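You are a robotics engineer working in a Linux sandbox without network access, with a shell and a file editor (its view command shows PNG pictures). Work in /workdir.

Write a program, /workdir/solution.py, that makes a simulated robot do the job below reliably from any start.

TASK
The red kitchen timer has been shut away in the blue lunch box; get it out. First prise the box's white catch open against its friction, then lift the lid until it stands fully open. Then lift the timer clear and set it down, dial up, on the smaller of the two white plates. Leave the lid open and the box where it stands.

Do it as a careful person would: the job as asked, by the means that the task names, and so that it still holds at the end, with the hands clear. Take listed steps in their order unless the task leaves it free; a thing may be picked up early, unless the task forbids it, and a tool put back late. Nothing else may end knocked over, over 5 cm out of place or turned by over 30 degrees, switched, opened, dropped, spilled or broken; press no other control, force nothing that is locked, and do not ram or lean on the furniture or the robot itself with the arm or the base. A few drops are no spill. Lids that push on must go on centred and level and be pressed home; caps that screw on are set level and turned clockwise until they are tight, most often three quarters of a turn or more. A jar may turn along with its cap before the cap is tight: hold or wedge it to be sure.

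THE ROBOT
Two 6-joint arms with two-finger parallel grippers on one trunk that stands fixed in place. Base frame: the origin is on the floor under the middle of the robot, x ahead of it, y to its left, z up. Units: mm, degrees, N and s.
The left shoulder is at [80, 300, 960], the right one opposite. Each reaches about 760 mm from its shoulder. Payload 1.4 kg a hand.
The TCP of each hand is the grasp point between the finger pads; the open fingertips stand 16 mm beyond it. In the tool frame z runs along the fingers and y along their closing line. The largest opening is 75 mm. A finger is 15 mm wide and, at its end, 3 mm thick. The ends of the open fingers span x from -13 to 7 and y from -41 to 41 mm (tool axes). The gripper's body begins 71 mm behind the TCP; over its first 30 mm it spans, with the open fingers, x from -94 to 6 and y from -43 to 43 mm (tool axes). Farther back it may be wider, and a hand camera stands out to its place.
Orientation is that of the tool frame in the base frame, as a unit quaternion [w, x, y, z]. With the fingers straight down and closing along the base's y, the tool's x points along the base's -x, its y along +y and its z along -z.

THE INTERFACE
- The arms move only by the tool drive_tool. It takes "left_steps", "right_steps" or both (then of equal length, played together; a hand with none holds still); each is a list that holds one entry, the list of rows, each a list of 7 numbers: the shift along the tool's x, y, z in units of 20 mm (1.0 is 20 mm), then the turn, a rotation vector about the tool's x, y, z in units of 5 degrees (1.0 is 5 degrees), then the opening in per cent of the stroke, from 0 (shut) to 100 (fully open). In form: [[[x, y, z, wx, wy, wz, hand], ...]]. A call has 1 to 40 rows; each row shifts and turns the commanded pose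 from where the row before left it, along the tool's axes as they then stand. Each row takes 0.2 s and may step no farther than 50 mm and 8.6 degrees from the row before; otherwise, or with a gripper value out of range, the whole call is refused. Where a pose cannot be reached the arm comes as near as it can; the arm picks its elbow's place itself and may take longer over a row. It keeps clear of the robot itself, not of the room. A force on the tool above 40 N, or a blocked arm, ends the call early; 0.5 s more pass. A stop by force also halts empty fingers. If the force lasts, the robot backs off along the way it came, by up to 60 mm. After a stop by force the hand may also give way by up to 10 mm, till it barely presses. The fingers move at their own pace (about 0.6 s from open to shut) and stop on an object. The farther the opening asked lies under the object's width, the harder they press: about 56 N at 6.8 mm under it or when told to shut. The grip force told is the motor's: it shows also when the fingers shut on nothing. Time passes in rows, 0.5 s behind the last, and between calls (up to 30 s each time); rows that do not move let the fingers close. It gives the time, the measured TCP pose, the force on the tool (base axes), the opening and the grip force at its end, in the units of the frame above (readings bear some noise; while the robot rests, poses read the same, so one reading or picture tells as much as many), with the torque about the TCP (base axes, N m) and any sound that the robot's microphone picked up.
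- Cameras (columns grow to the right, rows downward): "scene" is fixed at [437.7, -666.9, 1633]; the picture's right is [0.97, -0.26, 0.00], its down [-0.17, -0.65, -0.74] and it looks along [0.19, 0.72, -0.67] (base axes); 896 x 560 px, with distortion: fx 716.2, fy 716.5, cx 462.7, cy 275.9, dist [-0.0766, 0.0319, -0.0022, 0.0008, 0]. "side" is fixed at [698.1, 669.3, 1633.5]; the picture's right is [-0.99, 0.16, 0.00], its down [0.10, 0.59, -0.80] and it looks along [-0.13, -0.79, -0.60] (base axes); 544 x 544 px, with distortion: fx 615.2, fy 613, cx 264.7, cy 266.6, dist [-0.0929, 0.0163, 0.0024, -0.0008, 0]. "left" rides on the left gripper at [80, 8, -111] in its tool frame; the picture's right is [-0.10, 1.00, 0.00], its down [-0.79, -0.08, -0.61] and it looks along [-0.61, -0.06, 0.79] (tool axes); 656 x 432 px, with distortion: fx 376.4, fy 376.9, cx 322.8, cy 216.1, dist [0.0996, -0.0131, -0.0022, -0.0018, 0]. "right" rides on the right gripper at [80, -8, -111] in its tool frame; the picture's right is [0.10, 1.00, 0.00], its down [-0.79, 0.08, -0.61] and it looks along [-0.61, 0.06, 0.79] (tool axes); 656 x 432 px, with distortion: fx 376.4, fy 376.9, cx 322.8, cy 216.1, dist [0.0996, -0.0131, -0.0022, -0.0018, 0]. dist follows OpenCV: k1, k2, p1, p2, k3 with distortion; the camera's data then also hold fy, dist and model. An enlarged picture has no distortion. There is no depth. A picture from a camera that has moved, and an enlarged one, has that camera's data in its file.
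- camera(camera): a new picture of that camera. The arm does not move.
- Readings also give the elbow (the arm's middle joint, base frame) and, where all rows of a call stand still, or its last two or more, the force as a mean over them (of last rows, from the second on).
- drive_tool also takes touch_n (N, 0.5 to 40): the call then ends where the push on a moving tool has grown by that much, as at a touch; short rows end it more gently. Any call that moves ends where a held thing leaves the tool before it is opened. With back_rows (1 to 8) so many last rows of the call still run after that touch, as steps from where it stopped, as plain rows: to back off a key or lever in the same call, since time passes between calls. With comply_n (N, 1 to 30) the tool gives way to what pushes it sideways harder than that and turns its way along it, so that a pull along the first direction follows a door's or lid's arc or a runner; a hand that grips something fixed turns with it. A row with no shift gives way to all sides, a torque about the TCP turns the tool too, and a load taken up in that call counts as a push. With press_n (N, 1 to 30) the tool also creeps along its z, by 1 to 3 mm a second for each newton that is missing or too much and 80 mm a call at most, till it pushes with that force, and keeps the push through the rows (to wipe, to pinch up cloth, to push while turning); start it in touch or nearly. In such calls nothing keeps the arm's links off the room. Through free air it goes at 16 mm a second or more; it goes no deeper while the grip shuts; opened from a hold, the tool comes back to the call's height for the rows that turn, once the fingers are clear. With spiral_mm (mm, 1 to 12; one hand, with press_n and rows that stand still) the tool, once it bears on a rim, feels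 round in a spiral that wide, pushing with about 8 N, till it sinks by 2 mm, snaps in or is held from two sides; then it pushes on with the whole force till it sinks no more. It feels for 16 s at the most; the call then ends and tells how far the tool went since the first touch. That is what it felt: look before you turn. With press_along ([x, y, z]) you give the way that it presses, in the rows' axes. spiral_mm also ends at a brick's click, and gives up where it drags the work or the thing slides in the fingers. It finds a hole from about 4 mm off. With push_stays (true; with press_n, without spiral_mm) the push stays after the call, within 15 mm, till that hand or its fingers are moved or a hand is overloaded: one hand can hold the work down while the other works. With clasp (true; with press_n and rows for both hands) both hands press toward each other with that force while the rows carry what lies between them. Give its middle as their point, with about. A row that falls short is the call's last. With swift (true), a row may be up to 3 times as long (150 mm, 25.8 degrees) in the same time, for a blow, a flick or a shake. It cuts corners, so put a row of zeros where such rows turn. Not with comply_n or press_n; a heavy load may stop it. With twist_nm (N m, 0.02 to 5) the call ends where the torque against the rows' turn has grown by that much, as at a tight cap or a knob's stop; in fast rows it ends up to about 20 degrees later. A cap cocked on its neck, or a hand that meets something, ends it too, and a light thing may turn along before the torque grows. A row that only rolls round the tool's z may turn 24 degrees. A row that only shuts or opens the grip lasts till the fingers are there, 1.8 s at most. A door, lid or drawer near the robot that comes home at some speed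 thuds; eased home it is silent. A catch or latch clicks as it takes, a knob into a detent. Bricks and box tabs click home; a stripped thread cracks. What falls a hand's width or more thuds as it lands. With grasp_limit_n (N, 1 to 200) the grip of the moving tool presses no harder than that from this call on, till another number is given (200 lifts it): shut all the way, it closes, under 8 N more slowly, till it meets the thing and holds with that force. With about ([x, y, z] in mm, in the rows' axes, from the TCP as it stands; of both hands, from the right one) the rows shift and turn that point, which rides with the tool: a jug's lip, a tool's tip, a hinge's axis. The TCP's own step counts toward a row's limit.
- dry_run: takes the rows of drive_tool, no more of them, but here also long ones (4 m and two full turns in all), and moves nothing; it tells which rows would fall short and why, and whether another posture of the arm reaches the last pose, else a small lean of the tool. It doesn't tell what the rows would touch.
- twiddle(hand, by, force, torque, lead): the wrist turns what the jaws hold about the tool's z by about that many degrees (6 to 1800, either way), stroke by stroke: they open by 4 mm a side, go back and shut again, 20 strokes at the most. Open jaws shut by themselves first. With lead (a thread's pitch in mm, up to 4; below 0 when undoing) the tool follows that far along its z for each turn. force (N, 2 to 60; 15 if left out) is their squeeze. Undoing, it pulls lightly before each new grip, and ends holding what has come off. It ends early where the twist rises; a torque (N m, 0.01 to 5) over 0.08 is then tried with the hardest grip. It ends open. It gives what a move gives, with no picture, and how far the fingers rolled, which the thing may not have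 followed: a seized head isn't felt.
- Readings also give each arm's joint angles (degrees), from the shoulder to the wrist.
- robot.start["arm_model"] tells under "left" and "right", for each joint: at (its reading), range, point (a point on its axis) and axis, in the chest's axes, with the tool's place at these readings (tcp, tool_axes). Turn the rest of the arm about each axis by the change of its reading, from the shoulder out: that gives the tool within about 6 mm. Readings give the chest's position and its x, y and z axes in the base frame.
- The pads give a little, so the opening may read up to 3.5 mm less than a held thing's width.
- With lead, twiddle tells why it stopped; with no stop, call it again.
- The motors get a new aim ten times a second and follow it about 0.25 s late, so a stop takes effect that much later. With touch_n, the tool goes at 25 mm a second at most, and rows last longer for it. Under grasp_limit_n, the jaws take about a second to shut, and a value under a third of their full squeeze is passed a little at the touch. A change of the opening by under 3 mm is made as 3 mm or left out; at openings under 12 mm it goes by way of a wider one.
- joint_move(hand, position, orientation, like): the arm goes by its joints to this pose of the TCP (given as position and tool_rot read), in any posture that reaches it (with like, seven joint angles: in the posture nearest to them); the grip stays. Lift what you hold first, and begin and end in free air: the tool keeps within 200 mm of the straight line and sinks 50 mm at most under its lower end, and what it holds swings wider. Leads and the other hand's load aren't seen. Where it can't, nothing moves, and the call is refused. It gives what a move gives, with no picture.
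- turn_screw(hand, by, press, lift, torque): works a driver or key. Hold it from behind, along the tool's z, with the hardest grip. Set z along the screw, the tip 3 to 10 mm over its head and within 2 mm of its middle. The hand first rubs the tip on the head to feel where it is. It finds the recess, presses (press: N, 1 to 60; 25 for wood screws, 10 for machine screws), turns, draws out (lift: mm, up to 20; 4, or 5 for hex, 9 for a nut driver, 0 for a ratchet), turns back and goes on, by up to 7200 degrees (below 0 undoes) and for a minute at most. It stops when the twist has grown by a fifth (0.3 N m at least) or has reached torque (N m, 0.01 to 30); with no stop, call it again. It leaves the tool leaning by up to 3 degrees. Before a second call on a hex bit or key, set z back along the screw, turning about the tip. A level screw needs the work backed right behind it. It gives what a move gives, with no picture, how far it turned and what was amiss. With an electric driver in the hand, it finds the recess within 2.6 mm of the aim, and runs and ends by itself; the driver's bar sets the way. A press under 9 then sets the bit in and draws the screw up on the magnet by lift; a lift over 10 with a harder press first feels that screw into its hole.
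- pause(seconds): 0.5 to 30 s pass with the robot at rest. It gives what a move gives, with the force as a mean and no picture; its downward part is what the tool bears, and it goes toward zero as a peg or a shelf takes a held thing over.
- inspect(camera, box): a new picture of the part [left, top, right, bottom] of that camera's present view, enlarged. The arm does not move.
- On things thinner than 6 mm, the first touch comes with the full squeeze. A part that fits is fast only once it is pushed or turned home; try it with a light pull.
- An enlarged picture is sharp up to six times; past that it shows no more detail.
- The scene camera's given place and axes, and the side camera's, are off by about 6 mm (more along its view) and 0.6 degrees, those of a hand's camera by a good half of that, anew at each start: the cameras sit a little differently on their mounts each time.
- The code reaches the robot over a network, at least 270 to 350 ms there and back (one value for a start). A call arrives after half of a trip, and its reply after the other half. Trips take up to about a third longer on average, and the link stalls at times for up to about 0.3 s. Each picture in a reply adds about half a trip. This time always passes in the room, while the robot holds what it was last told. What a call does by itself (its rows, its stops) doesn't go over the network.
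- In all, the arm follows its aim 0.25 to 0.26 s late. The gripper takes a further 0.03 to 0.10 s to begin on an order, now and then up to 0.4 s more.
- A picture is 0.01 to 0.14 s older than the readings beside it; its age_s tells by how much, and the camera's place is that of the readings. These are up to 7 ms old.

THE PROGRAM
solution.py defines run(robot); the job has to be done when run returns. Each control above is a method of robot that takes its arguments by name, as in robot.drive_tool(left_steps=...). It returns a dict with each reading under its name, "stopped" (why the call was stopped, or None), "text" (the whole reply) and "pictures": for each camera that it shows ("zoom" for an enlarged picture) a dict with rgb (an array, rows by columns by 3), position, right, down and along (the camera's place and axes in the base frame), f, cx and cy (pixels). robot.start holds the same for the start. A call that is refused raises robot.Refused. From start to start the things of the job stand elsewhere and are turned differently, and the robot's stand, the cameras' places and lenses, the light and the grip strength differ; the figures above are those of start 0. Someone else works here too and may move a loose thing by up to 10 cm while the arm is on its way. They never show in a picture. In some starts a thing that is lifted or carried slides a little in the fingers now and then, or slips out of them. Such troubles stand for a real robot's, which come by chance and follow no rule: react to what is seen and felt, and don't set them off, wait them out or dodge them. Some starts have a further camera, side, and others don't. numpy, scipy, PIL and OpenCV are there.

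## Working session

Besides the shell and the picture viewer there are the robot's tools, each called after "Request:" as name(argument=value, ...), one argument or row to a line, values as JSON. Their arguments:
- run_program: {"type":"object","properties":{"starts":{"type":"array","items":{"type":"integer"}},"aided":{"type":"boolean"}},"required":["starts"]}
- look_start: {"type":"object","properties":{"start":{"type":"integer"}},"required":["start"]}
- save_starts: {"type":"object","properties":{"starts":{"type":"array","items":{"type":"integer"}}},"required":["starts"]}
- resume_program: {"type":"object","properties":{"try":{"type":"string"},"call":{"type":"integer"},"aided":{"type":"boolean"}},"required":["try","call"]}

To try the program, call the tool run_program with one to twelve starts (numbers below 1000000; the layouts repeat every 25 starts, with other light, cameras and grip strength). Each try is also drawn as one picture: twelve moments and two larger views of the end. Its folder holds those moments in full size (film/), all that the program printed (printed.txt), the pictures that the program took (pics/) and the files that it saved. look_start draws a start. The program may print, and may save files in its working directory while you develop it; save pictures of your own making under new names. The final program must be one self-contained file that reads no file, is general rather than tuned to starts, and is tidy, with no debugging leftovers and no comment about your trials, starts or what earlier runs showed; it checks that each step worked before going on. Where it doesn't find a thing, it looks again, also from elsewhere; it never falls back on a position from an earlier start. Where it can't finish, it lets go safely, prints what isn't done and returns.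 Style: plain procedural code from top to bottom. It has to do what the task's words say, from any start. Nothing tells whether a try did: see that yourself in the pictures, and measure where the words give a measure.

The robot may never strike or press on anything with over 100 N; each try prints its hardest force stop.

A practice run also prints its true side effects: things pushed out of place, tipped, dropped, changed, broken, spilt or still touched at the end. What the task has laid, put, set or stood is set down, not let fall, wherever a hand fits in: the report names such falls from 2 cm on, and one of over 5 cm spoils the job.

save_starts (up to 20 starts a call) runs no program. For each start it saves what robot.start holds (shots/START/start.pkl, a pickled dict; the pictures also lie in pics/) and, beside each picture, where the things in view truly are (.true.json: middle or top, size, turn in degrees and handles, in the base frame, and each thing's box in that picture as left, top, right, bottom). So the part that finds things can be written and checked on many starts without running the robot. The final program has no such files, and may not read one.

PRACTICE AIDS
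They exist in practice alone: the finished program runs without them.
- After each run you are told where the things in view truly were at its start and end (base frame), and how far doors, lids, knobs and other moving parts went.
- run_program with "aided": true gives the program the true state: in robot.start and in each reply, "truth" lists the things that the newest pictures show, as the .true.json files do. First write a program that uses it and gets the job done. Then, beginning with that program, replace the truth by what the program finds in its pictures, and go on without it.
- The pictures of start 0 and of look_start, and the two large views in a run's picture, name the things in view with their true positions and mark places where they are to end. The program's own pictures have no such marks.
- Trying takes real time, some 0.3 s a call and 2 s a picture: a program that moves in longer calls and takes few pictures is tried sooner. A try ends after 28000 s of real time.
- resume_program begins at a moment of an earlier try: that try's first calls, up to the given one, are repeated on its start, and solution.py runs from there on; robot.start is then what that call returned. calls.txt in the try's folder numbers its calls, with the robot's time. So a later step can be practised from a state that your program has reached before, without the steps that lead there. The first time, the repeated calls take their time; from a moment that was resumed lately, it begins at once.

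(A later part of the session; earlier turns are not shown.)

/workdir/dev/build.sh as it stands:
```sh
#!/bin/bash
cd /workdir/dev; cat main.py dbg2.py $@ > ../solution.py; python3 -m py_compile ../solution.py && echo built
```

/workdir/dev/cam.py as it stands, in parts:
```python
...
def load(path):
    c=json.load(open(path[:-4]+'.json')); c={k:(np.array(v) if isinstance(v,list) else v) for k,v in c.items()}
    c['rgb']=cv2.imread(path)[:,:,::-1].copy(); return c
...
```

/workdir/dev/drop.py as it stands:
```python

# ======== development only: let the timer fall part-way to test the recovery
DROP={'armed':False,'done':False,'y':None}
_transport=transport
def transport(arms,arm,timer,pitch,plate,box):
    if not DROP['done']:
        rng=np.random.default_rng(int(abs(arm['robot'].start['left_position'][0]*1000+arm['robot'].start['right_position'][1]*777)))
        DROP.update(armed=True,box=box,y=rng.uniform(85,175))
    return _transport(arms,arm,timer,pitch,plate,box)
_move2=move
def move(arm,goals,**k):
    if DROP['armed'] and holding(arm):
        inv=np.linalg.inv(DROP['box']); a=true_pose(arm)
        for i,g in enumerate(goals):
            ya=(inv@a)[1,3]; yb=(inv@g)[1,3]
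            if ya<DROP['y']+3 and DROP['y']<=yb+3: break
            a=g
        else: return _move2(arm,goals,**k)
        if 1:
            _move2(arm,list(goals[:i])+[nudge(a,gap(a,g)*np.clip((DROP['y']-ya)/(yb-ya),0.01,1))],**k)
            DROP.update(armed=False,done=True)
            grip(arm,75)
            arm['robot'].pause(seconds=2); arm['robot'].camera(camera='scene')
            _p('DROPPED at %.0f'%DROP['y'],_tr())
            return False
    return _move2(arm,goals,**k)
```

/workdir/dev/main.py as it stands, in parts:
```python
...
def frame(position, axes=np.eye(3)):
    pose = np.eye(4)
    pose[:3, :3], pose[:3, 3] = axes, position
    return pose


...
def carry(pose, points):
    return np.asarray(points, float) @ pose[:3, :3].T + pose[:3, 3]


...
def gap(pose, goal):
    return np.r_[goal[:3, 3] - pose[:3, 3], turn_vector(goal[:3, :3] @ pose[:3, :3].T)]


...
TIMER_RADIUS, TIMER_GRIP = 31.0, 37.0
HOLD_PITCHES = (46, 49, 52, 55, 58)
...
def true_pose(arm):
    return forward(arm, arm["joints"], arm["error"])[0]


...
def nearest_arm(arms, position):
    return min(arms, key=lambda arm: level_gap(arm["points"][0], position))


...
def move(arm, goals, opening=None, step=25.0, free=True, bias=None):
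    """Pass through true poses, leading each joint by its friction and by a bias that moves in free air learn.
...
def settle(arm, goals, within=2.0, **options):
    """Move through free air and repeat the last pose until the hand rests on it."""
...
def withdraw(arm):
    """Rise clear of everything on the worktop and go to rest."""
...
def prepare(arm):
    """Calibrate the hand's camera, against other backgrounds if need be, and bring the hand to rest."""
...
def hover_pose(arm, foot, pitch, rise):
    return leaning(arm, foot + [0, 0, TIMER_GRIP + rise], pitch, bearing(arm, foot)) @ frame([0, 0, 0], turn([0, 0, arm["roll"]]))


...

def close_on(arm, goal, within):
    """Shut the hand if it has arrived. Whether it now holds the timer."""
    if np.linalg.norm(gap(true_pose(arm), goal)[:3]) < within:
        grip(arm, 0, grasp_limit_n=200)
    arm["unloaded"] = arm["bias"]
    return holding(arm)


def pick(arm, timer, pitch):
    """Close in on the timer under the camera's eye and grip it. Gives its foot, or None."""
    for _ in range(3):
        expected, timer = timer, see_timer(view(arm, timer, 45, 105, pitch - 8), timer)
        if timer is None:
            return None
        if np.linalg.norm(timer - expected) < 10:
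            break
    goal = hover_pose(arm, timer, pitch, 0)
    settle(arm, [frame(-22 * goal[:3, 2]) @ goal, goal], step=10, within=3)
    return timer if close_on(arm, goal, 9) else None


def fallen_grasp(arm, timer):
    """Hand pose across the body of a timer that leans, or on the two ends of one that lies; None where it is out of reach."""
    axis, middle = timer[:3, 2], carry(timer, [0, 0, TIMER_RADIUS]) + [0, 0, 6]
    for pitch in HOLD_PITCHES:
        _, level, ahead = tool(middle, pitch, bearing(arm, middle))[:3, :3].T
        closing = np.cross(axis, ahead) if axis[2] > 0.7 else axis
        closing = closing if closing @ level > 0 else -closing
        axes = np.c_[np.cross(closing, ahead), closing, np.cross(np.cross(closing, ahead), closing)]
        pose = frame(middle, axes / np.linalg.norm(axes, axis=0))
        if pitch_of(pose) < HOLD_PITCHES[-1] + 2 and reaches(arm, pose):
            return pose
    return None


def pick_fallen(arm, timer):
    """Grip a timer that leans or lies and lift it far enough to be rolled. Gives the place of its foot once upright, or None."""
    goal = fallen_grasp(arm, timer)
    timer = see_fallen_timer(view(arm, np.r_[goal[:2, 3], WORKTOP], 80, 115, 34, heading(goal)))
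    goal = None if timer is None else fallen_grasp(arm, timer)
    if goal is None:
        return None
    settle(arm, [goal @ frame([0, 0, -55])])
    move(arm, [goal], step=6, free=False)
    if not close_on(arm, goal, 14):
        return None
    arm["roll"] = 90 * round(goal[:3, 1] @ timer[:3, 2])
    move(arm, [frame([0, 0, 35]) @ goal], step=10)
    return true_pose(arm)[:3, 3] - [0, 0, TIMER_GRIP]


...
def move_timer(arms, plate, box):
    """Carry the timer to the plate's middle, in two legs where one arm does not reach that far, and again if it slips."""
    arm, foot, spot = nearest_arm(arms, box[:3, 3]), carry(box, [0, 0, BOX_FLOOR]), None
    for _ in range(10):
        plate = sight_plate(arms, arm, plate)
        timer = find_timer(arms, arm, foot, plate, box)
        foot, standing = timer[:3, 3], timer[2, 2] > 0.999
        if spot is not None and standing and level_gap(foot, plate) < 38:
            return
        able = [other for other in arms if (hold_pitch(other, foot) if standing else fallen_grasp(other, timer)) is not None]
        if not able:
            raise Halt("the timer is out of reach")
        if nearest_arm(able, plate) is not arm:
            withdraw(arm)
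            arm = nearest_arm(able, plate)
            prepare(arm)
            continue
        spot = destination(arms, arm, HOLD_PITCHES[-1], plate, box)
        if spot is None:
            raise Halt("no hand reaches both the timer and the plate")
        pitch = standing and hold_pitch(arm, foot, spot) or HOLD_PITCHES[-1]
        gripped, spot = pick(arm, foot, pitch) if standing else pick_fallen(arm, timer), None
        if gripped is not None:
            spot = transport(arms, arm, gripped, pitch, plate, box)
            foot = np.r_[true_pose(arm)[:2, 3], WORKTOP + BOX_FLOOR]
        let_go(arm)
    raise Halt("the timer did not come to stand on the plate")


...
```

```bash
cd /workdir/runs; for s in 53 54 56 58 59 63 64; do echo == $s; sed -n '/DROPPED/,$p' 020_start$s/dbg.txt | grep -v "shift\|glance plate\|^dest\|see_plate" | sed 's/c=[0-9]* l=105//; s/pl=.*//; s/np.float64//g; s/array//g' | cut -c1-200; done
```

```text
== 53
DROPPED at 105  box=[680, -169, 921, -88] tim=[664, -132, 935, 2, 90] 
 66 grip 75.0 -> 74.9 [ 696.   -74.8 1008.6] p59 y19 F [-3.0, -1.4, -2.0]
 78 see_timer FAIL [ 38.5 -87.4 -55.9] [12]  
 82 glance timer_in_room side None [ 38.5 -87.4 -55.9] [12]
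 85 see_timer FAIL [ 50.8 -84.  -66.4] [15]  
 85 see_fallen ('mid', ([ 698.2, -154.2,  934.1]), 'axis', ([  0. , -99.9,   3.5]))  box=[680, -169, 921, -88] tim=[664, -132, 935, 2, 90] 
 88 see_fallen ('mid', ([ 701.4, -158.1,  934. ]), 'axis', ([ -4.5, -99.8,   3.3]))  box=[680, -169, 921, -88] tim=[664, -132, 935, 2, 90] 
 93 grip 0 -> 61.4 [ 704.6 -156.   949.2] p47 y-3 F [-1.6, 0.4, 0.9]
  !! call 95 stopped in row 14 (right hand): the held thing left the tool; the commanded pose is now the measured one time: 174.3 | left_position: [396.9, 301.4, 994.7] | left_tool_rot: [0.129, -0.001
 97 grip 75.0 -> 75.0 [ 699.2 -160.7 1014.6] p57 y47 F [0.6, -0.5, -0.1]
107 see_timer FAIL [-106.4  -65.    41.3] [19]  
111 glance timer_in_room side None [-106.4  -65.    41.3] [19]
115 see_timer FAIL [-113.8  -62.2   43.6] [18]  
115 see_fallen FAIL  box=[680, -169, 921, -88] tim=[651, -219, 935, 37, 90] 
119 glance timer_in_room side None [-113.8  -62.2   43.6] [18]
122 see_timer FAIL [-101.9  -50.9   37.4] [16]  
122 see_fallen FAIL  box=[680, -169, 921, -88] tim=[651, -219, 935, 37, 90] 
126 glance timer_in_room side None [-101.9  -50.9   37.4] [16]
129 see_timer FAIL [56.7 51.1 86.8] [25]  
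129 see_fallen FAIL  box=[680, -169, 921, -88] tim=[651, -219, 935, 37, 90] 
calls 131 time 240.1
== 54
DROPPED at 115  box=[626, -170, 921, -89] tim=[589, -27, 931, 180, 90] 
 59 grip 75.0 -> 74.8 [ 598.9  -71.8 1007. ] p59 y23 F [-4.7, -2.5, -2.2]
 67 see_timer FAIL [-155.2  -77.1   74.2] [10]  
 70 glance timer_in_room scene [593.2  13.8 904. ] [-155.2  -77.1   74.2] [10]
 74 see_timer FAIL [-10.   11.4  95.1] [15]  
 74 see_fallen ('mid', ([580.6, -34.6, 931.9]), 'axis', ([-4.3, 99.8, -3.6]))  box=[626, -170, 921, -89] tim=[589, -27, 931, 180, 90] 
calibrate left True [-0.6  1.5  0.4] [59 60]
 85 see_timer FAIL [  5.4  78.9 -31.1] [14]  
 88 glance timer_in_room scene [593.2  13.8 904. ] [  5.4  78.9 -31.1] [14]
 91 see_timer FAIL [-36.9  19.8  11.9] [16]  
 91 see_fallen ('mid', ([591.6, -39. , 929.6]), 'axis', ([  2.1,  99.4, -10.5]))  box=[626, -170, 921, -89] tim=[589, -27, 931, 180, 90] 
 94 see_fallen ('mid', ([587.7, -33.3, 931.9]), 'axis', ([ 2.2, 99.9, -3.5]))  box=[626, -170, 921, -89] tim=[589, -27, 931, 180, 90] 
101 grip 0 -> 61.5 [586.7 -31.5 938.4] p50 y-1 F [-0.4, -1.0, 1.8]
106 grip 75.0 -> 74.5 [588.6 -41.8 946.2] p51 y-123 F [-3.8, 3.0, 0.2]
calls 108 time 210.0
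== 56
DROPPED at 145  box=[677, -170, 921, -89] tim=[592, -38, 928, -69, 27] 
 69 grip 75.0 -> 74.8 [ 607.7  -35.9 1007.5] p54 y26 F [5.7, 2.5, 1.2]
 79 see_timer FAIL [  1.4 -22.9  -1.8] [25]  
 82 glance timer_in_room scene [598.6 -60.5 904. ] [  1.4 -22.9  -1.8] [25]
 85 see_timer FAIL [ 7.7  1.1 -2.8] [23]  
 85 see_fallen ('mid', ([585.6, -65. , 943. ]), 'axis', ([  3.4, -40.7,  91.3]))  box=[677, -170, 921, -89] tim=[592, -38, 928, -69, 27] 
calibrate left True [ 6.6 -1.5 -2.3] [61 63]
 96 see_timer FAIL [ 25.2 -18.5 -19.9] [32]  
 99 glance timer_in_room scene [599.2 -59.5 904. ] [ 25.2 -18.5 -19.9] [32]
102 see_timer FAIL [-5.8 17.1 10.2] [23]  
102 see_fallen ('mid', ([591.1, -50.5, 944. ]), 'axis', ([ -6.7, -46.9,  88.1]))  box=[677, -170, 921, -89] tim=[592, -38, 928, -69, 27] 
105 see_fallen ('mid', ([591.1, -39.5, 944.7]), 'axis', ([ -3.3, -53. ,  84.7]))  box=[677, -170, 921, -89] tim=[592, -38, 928, -69, 27] 
110 grip 0 -> 0.0 [591.  -40.7 958.5] p47 y-55 F [-3.9, 3.1, -0.8]
111 grip 75.0 -> 75.1 [591.4 -40.4 958.6] p47 y-55 F [-3.2, 1.8, -1.0]
119 see_timer ok [ 21.2 -41.2 -16.9] [100] [614.4 -77.2 899.8] 
125 see_timer ok [1.3 0.2 2.3] [100] [615.7 -76.9 902.1] 
129 grip 0 -> 61.2 [616.  -76.9 937.6] p49 y-34 F [-2.6, 1.8, 0.7]
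141 grip 75.0 -> 75.1 [620.1  66.9 939.9] p49 y-23 F [-5.2, 2.8, -0.9]
149 see_timer ok [ 3.9  0.1 -1.2] [100] [623.4  68.1 902.8] 
calls 151 time 255.5
== 58
DROPPED at 170  box=[677, -170, 921, -90] tim=[156, -735, 31, 173, 90] 
 65 grip 75.0 -> 75.1 [ 614.6    4.2 1015.8] p61 y29 F [-4.8, -1.9, -1.4]
 73 see_timer FAIL [121.2 131.1  70. ] [36]  
 77 glance timer_in_room side None [121.2 131.1  70. ] [36]
 81 see_timer FAIL [113.8 124.   73.4] [37]  
 81 see_fallen FAIL  box=[677, -170, 921, -90] tim=[147, -734, 31, -7, 90] 
 85 glance timer_in_room side None [113.8 124.   73.4] [37]
 88 see_timer FAIL [-46.9  69.5 -84.5] [0]  
 88 see_fallen FAIL  box=[677, -170, 921, -90] tim=[147, -734, 31, -7, 90] 
 92 glance timer_in_room side None [-46.9  69.5 -84.5] [0]
 95 see_timer FAIL [ 30.1 -22.6  85.4] [22]  
 95 see_fallen FAIL  box=[677, -170, 921, -90] tim=[147, -734, 31, -7, 90] 
calls 97 time 172.3
== 59
DROPPED at 101  box=[675, -170, 921, -89] tim=[646, -62, 960, -78, 9] 
 68 grip 75.0 -> 74.8 [ 644.9  -70.4 1008.5] p60 y22 F [-0.9, -0.6, -0.8]
 76 see_timer FAIL [-27.5   3.7  22.7] [15]  
 79 glance timer_in_room scene [637.9 -14.6 904. ] [-27.5   3.7  22.7] [15]
 82 see_timer FAIL [ 66.4  -3.6 -12.9] [20]  
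 82 see_fallen ('mid', ([639.1, -39.9, 943.4]), 'axis', ([-2.8, 89.9, 43.8]))  box=[676, -173, 921, -88] tim=[644, -47, 939, -68, 63] 
 86 see_fallen ('mid', ([642.5, -40.2, 943.5]), 'axis', ([ 0. , 89.9, 43.8]))  box=[676, -173, 921, -88] tim=[644, -47, 939, -68, 63] 
 89 grip 0 -> 62.1 [650.6 -43.6 971.5] p50 y1 F [-1.8, -0.9, 3.2]
 92 grip 75.0 -> 75.1 [670.9 -50.  982.6] p58 y-67 F [-2.3, -0.7, 1.1]
calls 95 time 185.1
== 63
DROPPED at 114  box=[627, -221, 921, -89] tim=[592, -105, 959, -79, 6] 
 60 grip 75.0 -> 74.9 [ 595.3 -102.4 1000.5] p47 y21 F [-0.8, -0.2, -2.6]
 69 see_timer FAIL [-98.8 -45.9  53.2] [12]  
 73 glance timer_in_room side [598.4 -68.7 904. ] [-98.8 -45.9  53.2] [12]
 77 see_timer FAIL [-16.3 -16.9   2.7] [12]  
 77 see_fallen ('mid', ([607.9, -75.7, 941.6]), 'axis', ([-8. , 93.8, 33.8]))  box=[627, -223, 921, -88] tim=[594, -101, 944, -56, 71] 
 80 see_fallen ('mid', ([607.5, -80.6, 941.1]), 'axis', ([-2.6, 95.1, 30.9]))  box=[627, -223, 921, -88] tim=[594, -101, 944, -56, 71] 
 84 grip 0 -> 68.3 [610.8 -85.8 958. ] p47 y1 F [-3.5, -0.8, 1.6]
 95 grip 75.0 -> 74.9 [581.7  26.8 950.7] p59 y-58 F [0.0, -0.6, -0.6]
104 see_timer ok [-30.   10.   -1.3] [100] [551.   37.6 902.7] 
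calls 106 time 201.8
== 64
DROPPED at 86  box=[674, -121, 921, -88] tim=[485, 540, 31, -108, 90] 
 64 grip 75.0 -> 74.9 [ 632.4  -12.5 1005.3] p60 y27 F [1.7, -0.1, 0.0]
 73 see_timer FAIL [ 6.8 60.8 84.9] [23]  
 77 glance timer_in_room side None [ 6.8 60.8 84.9] [23]
 80 see_timer FAIL [-61.8  -6.8  97.1] [19]  
 80 see_fallen FAIL  box=[674, -121, 921, -88] tim=[567, 823, 31, 67, 90] 
 84 glance timer_in_room side None [-61.8  -6.8  97.1] [19]
 87 see_timer FAIL [-10.7  47.5  20.5] [3]  
 87 see_fallen FAIL  box=[674, -121, 921, -88] tim=[567, 823, 31, 67, 90] 
 91 glance timer_in_room side None [-10.7  47.5  20.5] [3]
 94 see_timer FAIL [-59.8 -97.   82.6] [14]  
 94 see_fallen FAIL  box=[674, -121, 921, -88] tim=[567, 823, 31, 67, 90] 
calls 96 time 173.0
```

```bash
cd /workdir/runs; awk '$1>=86 && $1<=97' 020_start53/moves.txt | cut -c1-250; echo; awk '$1>=84 && $1<=92' 020_start59/moves.txt | cut -c1-250;  echo; awk '$1>=103 && $1<=112' 020_start56/moves.txt | cut -c1-250; echo; awk '$1>=81 && $1<=96' 020_start63/moves.txt | cut -c1-250; cd ../dev; python3 - <<'EOF'
import pickle,numpy as np,cv2
ims=[]
for s,tag in ((53,'r88'),(53,'r115'),(53,'r122'),(56,'l105'),(59,'r86'),(63,'r80')):
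    L=pickle.load(open('../runs/020_start%d/log.pkl'%s,'rb'))
    t,p,e=[x for x in L if x[0]==tag][0]
    ims.append(cv2.resize(p['rgb'],(525,346),interpolation=cv2.INTER_AREA))
cv2.imwrite('/tmp/a.png',np.vstack([np.hstack(ims[i:i+3]) for i in (0,3)])[...,::-1])
EOF
```

```text
 86 r goal [ 618.2 -154.2 1015. ] p34 y-0 miss [ 1.3  0.9  1.6  0.2 -0.2  0.7] bias [ 0.1 -0.3  0.6 -0.2  0.2  0.3] q [18.2 43.2 39.1 59.5 98.6 13.7] F [-8.9, -2.4, -3.5] w 74.9
 89 r goal [ 662.4 -155.   978.7] p45 y-3 miss [ 0.5  0.1 -4.9 -0.1  0.5 -0.2] bias [ 0.1 -0.8  0.8 -0.4  0.1  0.1] q [ 18.7  40.6  58.4  33.6 105.4  13.2] F [7.0, 0.7, 2.7] w 74.9
 90 r goal [ 662.4 -155.   978.7] p45 y-3 miss [-0.1  0.3 -2.9 -0.1  0.3  0. ] bias [ 0.  -0.9  0.7 -0.3  0.1  0.1] q [ 18.7  40.1  58.9  33.3 105.2  13. ] F [4.6, 1.6, 0.5] w 74.9
 91 r goal [ 662.4 -155.   978.7] p45 y-3 miss [ 0.4  0.7  0.5  0.2 -0.1  0.3] bias [ 0.  -0.9  0.7 -0.3  0.3  0.2] q [ 18.7  39.9  58.7  33.2 104.9  12.9] F [3.3, 1.7, 0.6] w 74.9
 92 r goal [ 701.4 -158.1  940. ] p45 y-3 miss [ 2.4  2.1  8.6  0.4 -1.3 -0.1] bias [ 0.  -0.9  0.7 -0.3  0.3  0.2] q [ 17.2  50.4  48.1  31.8 104.2  12. ] F [-8.4, -3.1, -2.6] w 74.9
 94 r goal [ 701.4 -158.1  975. ] p45 y-3 miss [-5.  -0.7 -7.  -0.5  1.7  0. ] bias [-0.  -1.2  0.7 -1.5  0.3  0.2] q [ 17.1  54.   35.4  44.1 104.   11.8] F [-7.8, -1.9, -4.5] w 61.4
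 95 r goal [ 696.4 -158.8 1028. ] p58 y103 miss [  2.7  -2.  -15.2  24.5   4.2 -24.6] bias [-0.  -1.2  0.7 -1.5  0.3  0.2] q [ 20.7  36.3  68.9  13.6 103.4 -52.3] F [-1.9, -0.2, -1.2] w 0.0

 84 r goal [ 559.1  -42.4 1015. ] p44 y2 miss [-0.2 -0.  -0.8  0.1  0.1 -0. ] bias [ 0.1  0.5 -0.7  0.5  0.3  0.4] q [ 31.1  44.   43.7  53.3 108.7  20. ] F [-5.7, -4.9, -2.5] w 74.8
 87 r goal [606.3 -58.4 986.7] p47 y-0 miss [ 0.  -0.1 -1.6 -0.4  0.2 -0.2] bias [ 0.   0.4 -0.5  0.3  0.   0.4] q [20.2 44.1 54.3 35.9 84.4 30. ] F [-1.8, 1.1, 0.4] w 74.8
 88 r goal [642.5 -40.2 949.5] p47 y-0 miss [ 0.9 -5.9  8.4 -0.6 -0.4 -0.9] bias [ 0.   0.4 -0.5  0.3  0.   0.4] q [20.2 57.9 35.6 40.2 85.3 30.3] F [-7.8, -4.1, -0.9] w 74.8
 90 r goal [650.6 -43.6 940. ] p50 y-67 miss [16.2 -5.3 36.7  1.3 -6.2 -1.4] bias [ 0.   0.4 -0.5  0.3  0.   0.4] q [17.7 47.3 63.5 13.6 86.  84.5] F [4.9, 0.5, 4.3] w 62.1
 91 r goal [666.9 -49.  973.7] p56 y-68 miss [ 1.5 -2.4  3.6 -0.6 -0.7 -0.6] bias [ 0.   0.4 -0.5  0.3  0.   0.4] q [17.4 47.3 63.6 13.4 85.6 84.8] F [-11.8, -3.0, -0.4] w 62.1

103 l goal [ 544.6   14.6 1015. ] p36 y-54 miss [ 0.1 -0.4  0.6  0.1 -0.3 -0.1] bias [-0.   0.1  0.  -0.3 -0.1 -0.1] q [ 28.6  45.3  37.   61.4  77.9 -23.4] F [-7.7, 4.0, -5.3] w 75.1
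106 l goal [557.7 -18.2 988.9] p46 y-55 miss [ 0.9 -0.4 -5.   0.1  0.5 -0.1] bias [ 0.  -0.3  0.1 -0.3  0.1 -0.1] q [ 36.2  35.5  67.2  28.9  95.  -29.6] F [5.3, -3.7, 1.4] w 75.1
107 l goal [557.7 -18.2 988.9] p46 y-55 miss [ 0.9 -0.7 -3.2  0.   0.1  0.1] bias [ 0.  -0.5  0.1 -0.   0.  -0.2] q [ 36.4  35.2  67.5  28.5  95.4 -29.5] F [5.5, -3.6, 1.2] w 75.1
108 l goal [557.7 -18.2 988.9] p46 y-55 miss [ 0.4 -0.6 -1.7  0.   0.2 -0. ] bias [ 0.  -0.6  0.2 -0.1  0.1 -0.2] q [ 36.3  35.2  67.1  29.   95.2 -29.5] F [4.1, -3.4, -0.8] w 75.1
109 l goal [591.1 -39.5 950.7] p46 y-55 miss [-0.  -1.9 10.5 -0.7 -0.8 -0.1] bias [ 0.  -0.6  0.2 -0.1  0.1 -0.2] q [ 36.2  45.3  56.7  27.9  95.  -29.7] F [-6.7, 5.5, -2.3] w 75.1
112 l goal [ 548.5  -13.  1016.6] p47 y-33 miss [-1.3  0.3  5.8  0.2 -0.5 -0.3] bias [-0.1 -0.4  0.4 -0.4  0.   0. ] q [33.9 32.3 63.4 34.2 93.6 -1.4] F [-6.0, 4.1, -2.7] w 75.1

 81 r goal [570.7 -94.2 985.6] p45 y2 miss [-0.1 -0.1 -2.3 -0.4  0.3 -0. ] bias [ 0.3 -0.4  0.5 -0.4  0.3  0.4] q [19.9 29.1 76.9 27.8 91.1 27.9] F [4.3, 2.4, 2.0] w 74.9
 82 r goal [570.7 -94.2 985.6] p45 y2 miss [-0.7  0.2 -1.2  0.1 -0.1 -0.4] bias [ 0.2 -0.3  0.  -0.1  0.1  0.1] q [20.  28.5 77.8 27.  91.2 28.5] F [9.2, 3.4, 2.2] w 74.9
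 83 r goal [607.5 -80.6 947.1] p45 y2 miss [ 1.7 -3.4 10.2 -0.  -1.1 -1. ] bias [ 0.2 -0.3  0.  -0.1  0.1  0.1] q [19.7 38.2 69.2 25.  91.7 28.4] F [-7.0, -2.8, -0.8] w 74.9
 85 r goal [607.5 -80.6 982.1] p45 y2 miss [ 1.6 -9.2 -3.2 -2.9 -0.4 -0.6] bias [ 0.3 -0.3 -0.1 -0.4 -2.1  1.7] q [19.8 39.1 61.8 33.1 93.3 26.4] F [-5.8, -1.7, -2.9] w 66.3
 86 r goal [ 609.1  -89.9 1015.8] p58 y-69 miss [ -6.9   4.7 -16.9   0.8   3.3   1. ] bias [ 0.2 -1.2 -0.6 -1.6 -0.6  0.8] q [15.3 26.2 91.9  5.8 84.6 90.5] F [4.2, 2.5, -1.4] w 61.4
 87 r goal [ 609.1  -89.9 1015.8] p58 y-69 miss [-2.7  1.4 -2.6  0.1  0.8  0.2] bias [ 0.1 -1.2 -0.7 -2.  -0.5  0.7] q [15.3 25.2 91.5  5.  86.  89.8] F [-0.5, 0.4, -7.2] w 61.4
 89 r goal [578.9  26.5 977. ] p58 y-58 miss [-2.3 -2.1  5.4  0.1 -0.5 -0.2] bias [ 0.1 -0.1 -1.6 -1.7 -0.6  0.8] q [26.9 31.7 89.7 -1.  86.8 89.8] F [-4.8, -4.2, -2.3] w 61.1
 92 r goal [578.9  26.5 940. ] p58 y-58 miss [-0.1 -0.2 10.3  0.5 -1.3  0. ] bias [ 0.2 -0.3  0.  -0.1  0.1  0.1] q [26.9 34.8 93.3 -8.5 86.7 89.7] F [2.7, 1.7, 1.7] w 61.1
 93 r goal [578.9  26.5 933. ] p58 y-58 miss [ 1.8  1.4 16.3  1.2 -2.2  0. ] bias [ 0.2 -0.3  0.  -0.1  0.1  0.1] q [ 26.9  35.3  93.8 -10.7  86.6  90. ] F [-1.3, -1.5, 2.9] w 61.1
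 94 r goal [580.8  27.9 946.3] p58 y-58 miss [ 0.2 -0.3  4.   0.2 -0.6  0.2] bias [ 0.2 -0.3  0.  -0.1  0.1  0.1] q [26.9 35.4 91.7 -6.8 86.5 89.7] F [-9.4, -5.3, 1.0] w 61.1
 96 r goal [531.   -4.8 997.2] p59 y32 miss [-0.8 -0.5  2.6  0.5 -0.1  0. ] bias [ 0.3 -0.  -0.1 -0.   0.3  0. ] q [32.1 21.3 92.6  6.  90.9  3. ] F [-3.9, -2.9, -0.7] w 74.9
```

View /tmp/a.png

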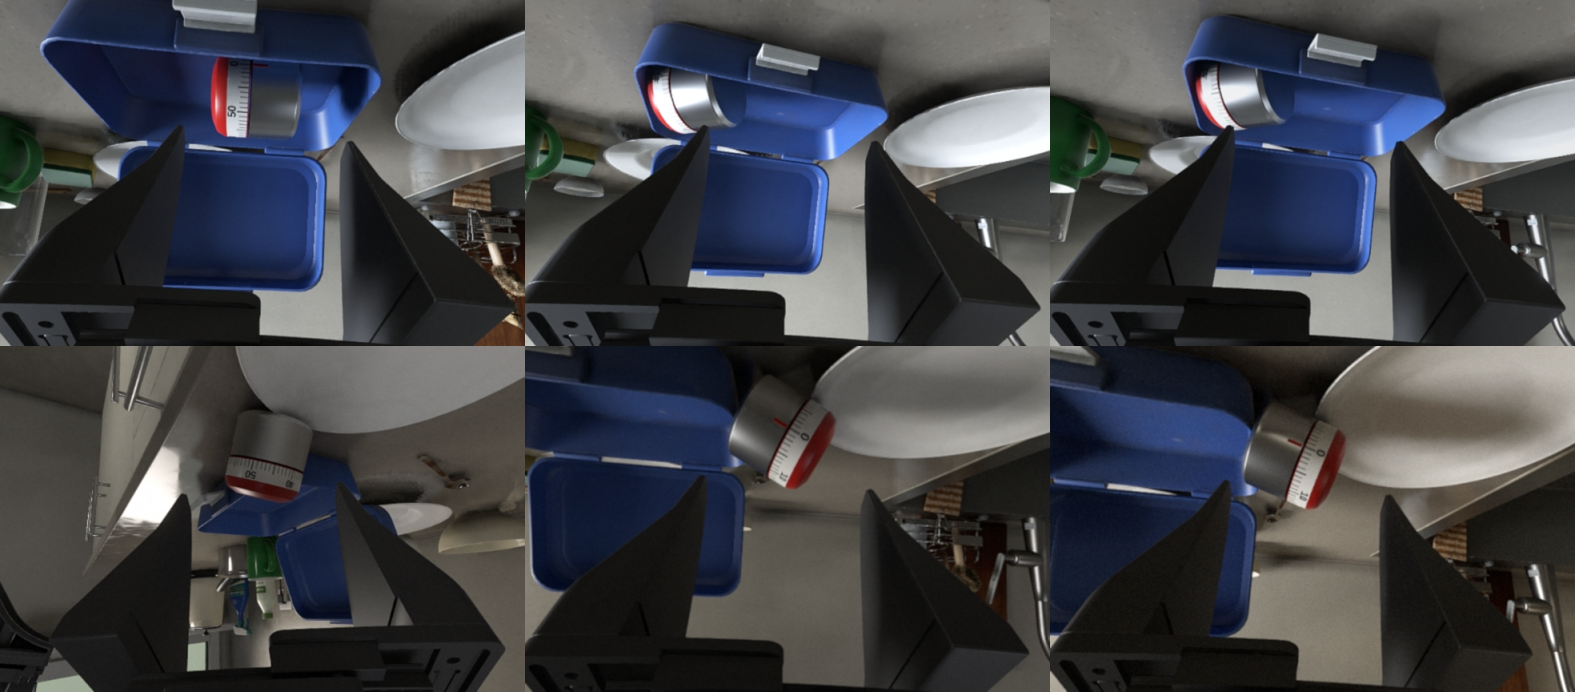

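```bash
cd /workdir/dev; python3 - <<'EOF'
s=open('main.py').read()
def rep(a,b):
    global s
    assert s.count(a)==1,(s.count(a),a)
    s=s.replace(a,b)
rep('''def close_on(arm, goal, within):
    """Shut the hand if it has arrived. Whether it now holds the timer."""
    if np.linalg.norm(gap(true_pose(arm), goal)[:3]) < within:
''','''def close_on(arm, goal, run_up):
    """Move in along the fingers and shut them if the hand has arrived. Whether it now holds the timer."""
    settle(arm, [goal @ frame([0, 0, -run_up]), goal], step=10, within=3)
    if np.linalg.norm(gap(true_pose(arm), goal)[:3]) < 9:
''')
rep('''    goal = hover_pose(arm, timer, pitch, 0)
    settle(arm, [frame(-22 * goal[:3, 2]) @ goal, goal], step=10, within=3)
    return timer if close_on(arm, goal, 9) else None
''','''    return timer if close_on(arm, hover_pose(arm, timer, pitch, 0), 22) else None
''')
rep('''    if goal is None:
        return None
    settle(arm, [goal @ frame([0, 0, -55])])
    move(arm, [goal], step=6, free=False)
    if not close_on(arm, goal, 14):
        return None
    arm["roll"] = 90 * round(goal[:3, 1] @ timer[:3, 2])
    move(arm, [frame([0, 0, 35]) @ goal], step=10)
    return true_pose(arm)[:3, 3] - [0, 0, TIMER_GRIP]
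''','''    if goal is None or not close_on(arm, goal, 55):
        return None
    foot = goal[:3, 3] + [0, 0, 35 - TIMER_GRIP]
    move(arm, [frame([0, 0, 12]) @ goal @ frame([0, 0, -12]), hover_pose(arm, foot, HOLD_PITCHES[-1], 0)], step=10)
    arm["roll"] = 90 * round(goal[:3, 1] @ timer[:3, 2])
    return foot
''')
rep("carry(timer, [0, 0, TIMER_RADIUS]) + [0, 0, 6]","carry(timer, [0, 0, TIMER_RADIUS]) + [0, 0, 3]")
rep('''        if nearest_arm(able, plate) is not arm:
            withdraw(arm)
            arm = nearest_arm(able, plate)
            prepare(arm)
''','''        chosen = nearest_arm(able, plate if standing else arm["points"][0])
        if chosen is not arm:
            withdraw(arm)
            arm = chosen
            prepare(arm)
''')
open('main.py','w').write(s)
EOF
./build.sh drop.py
```

```text
built
```

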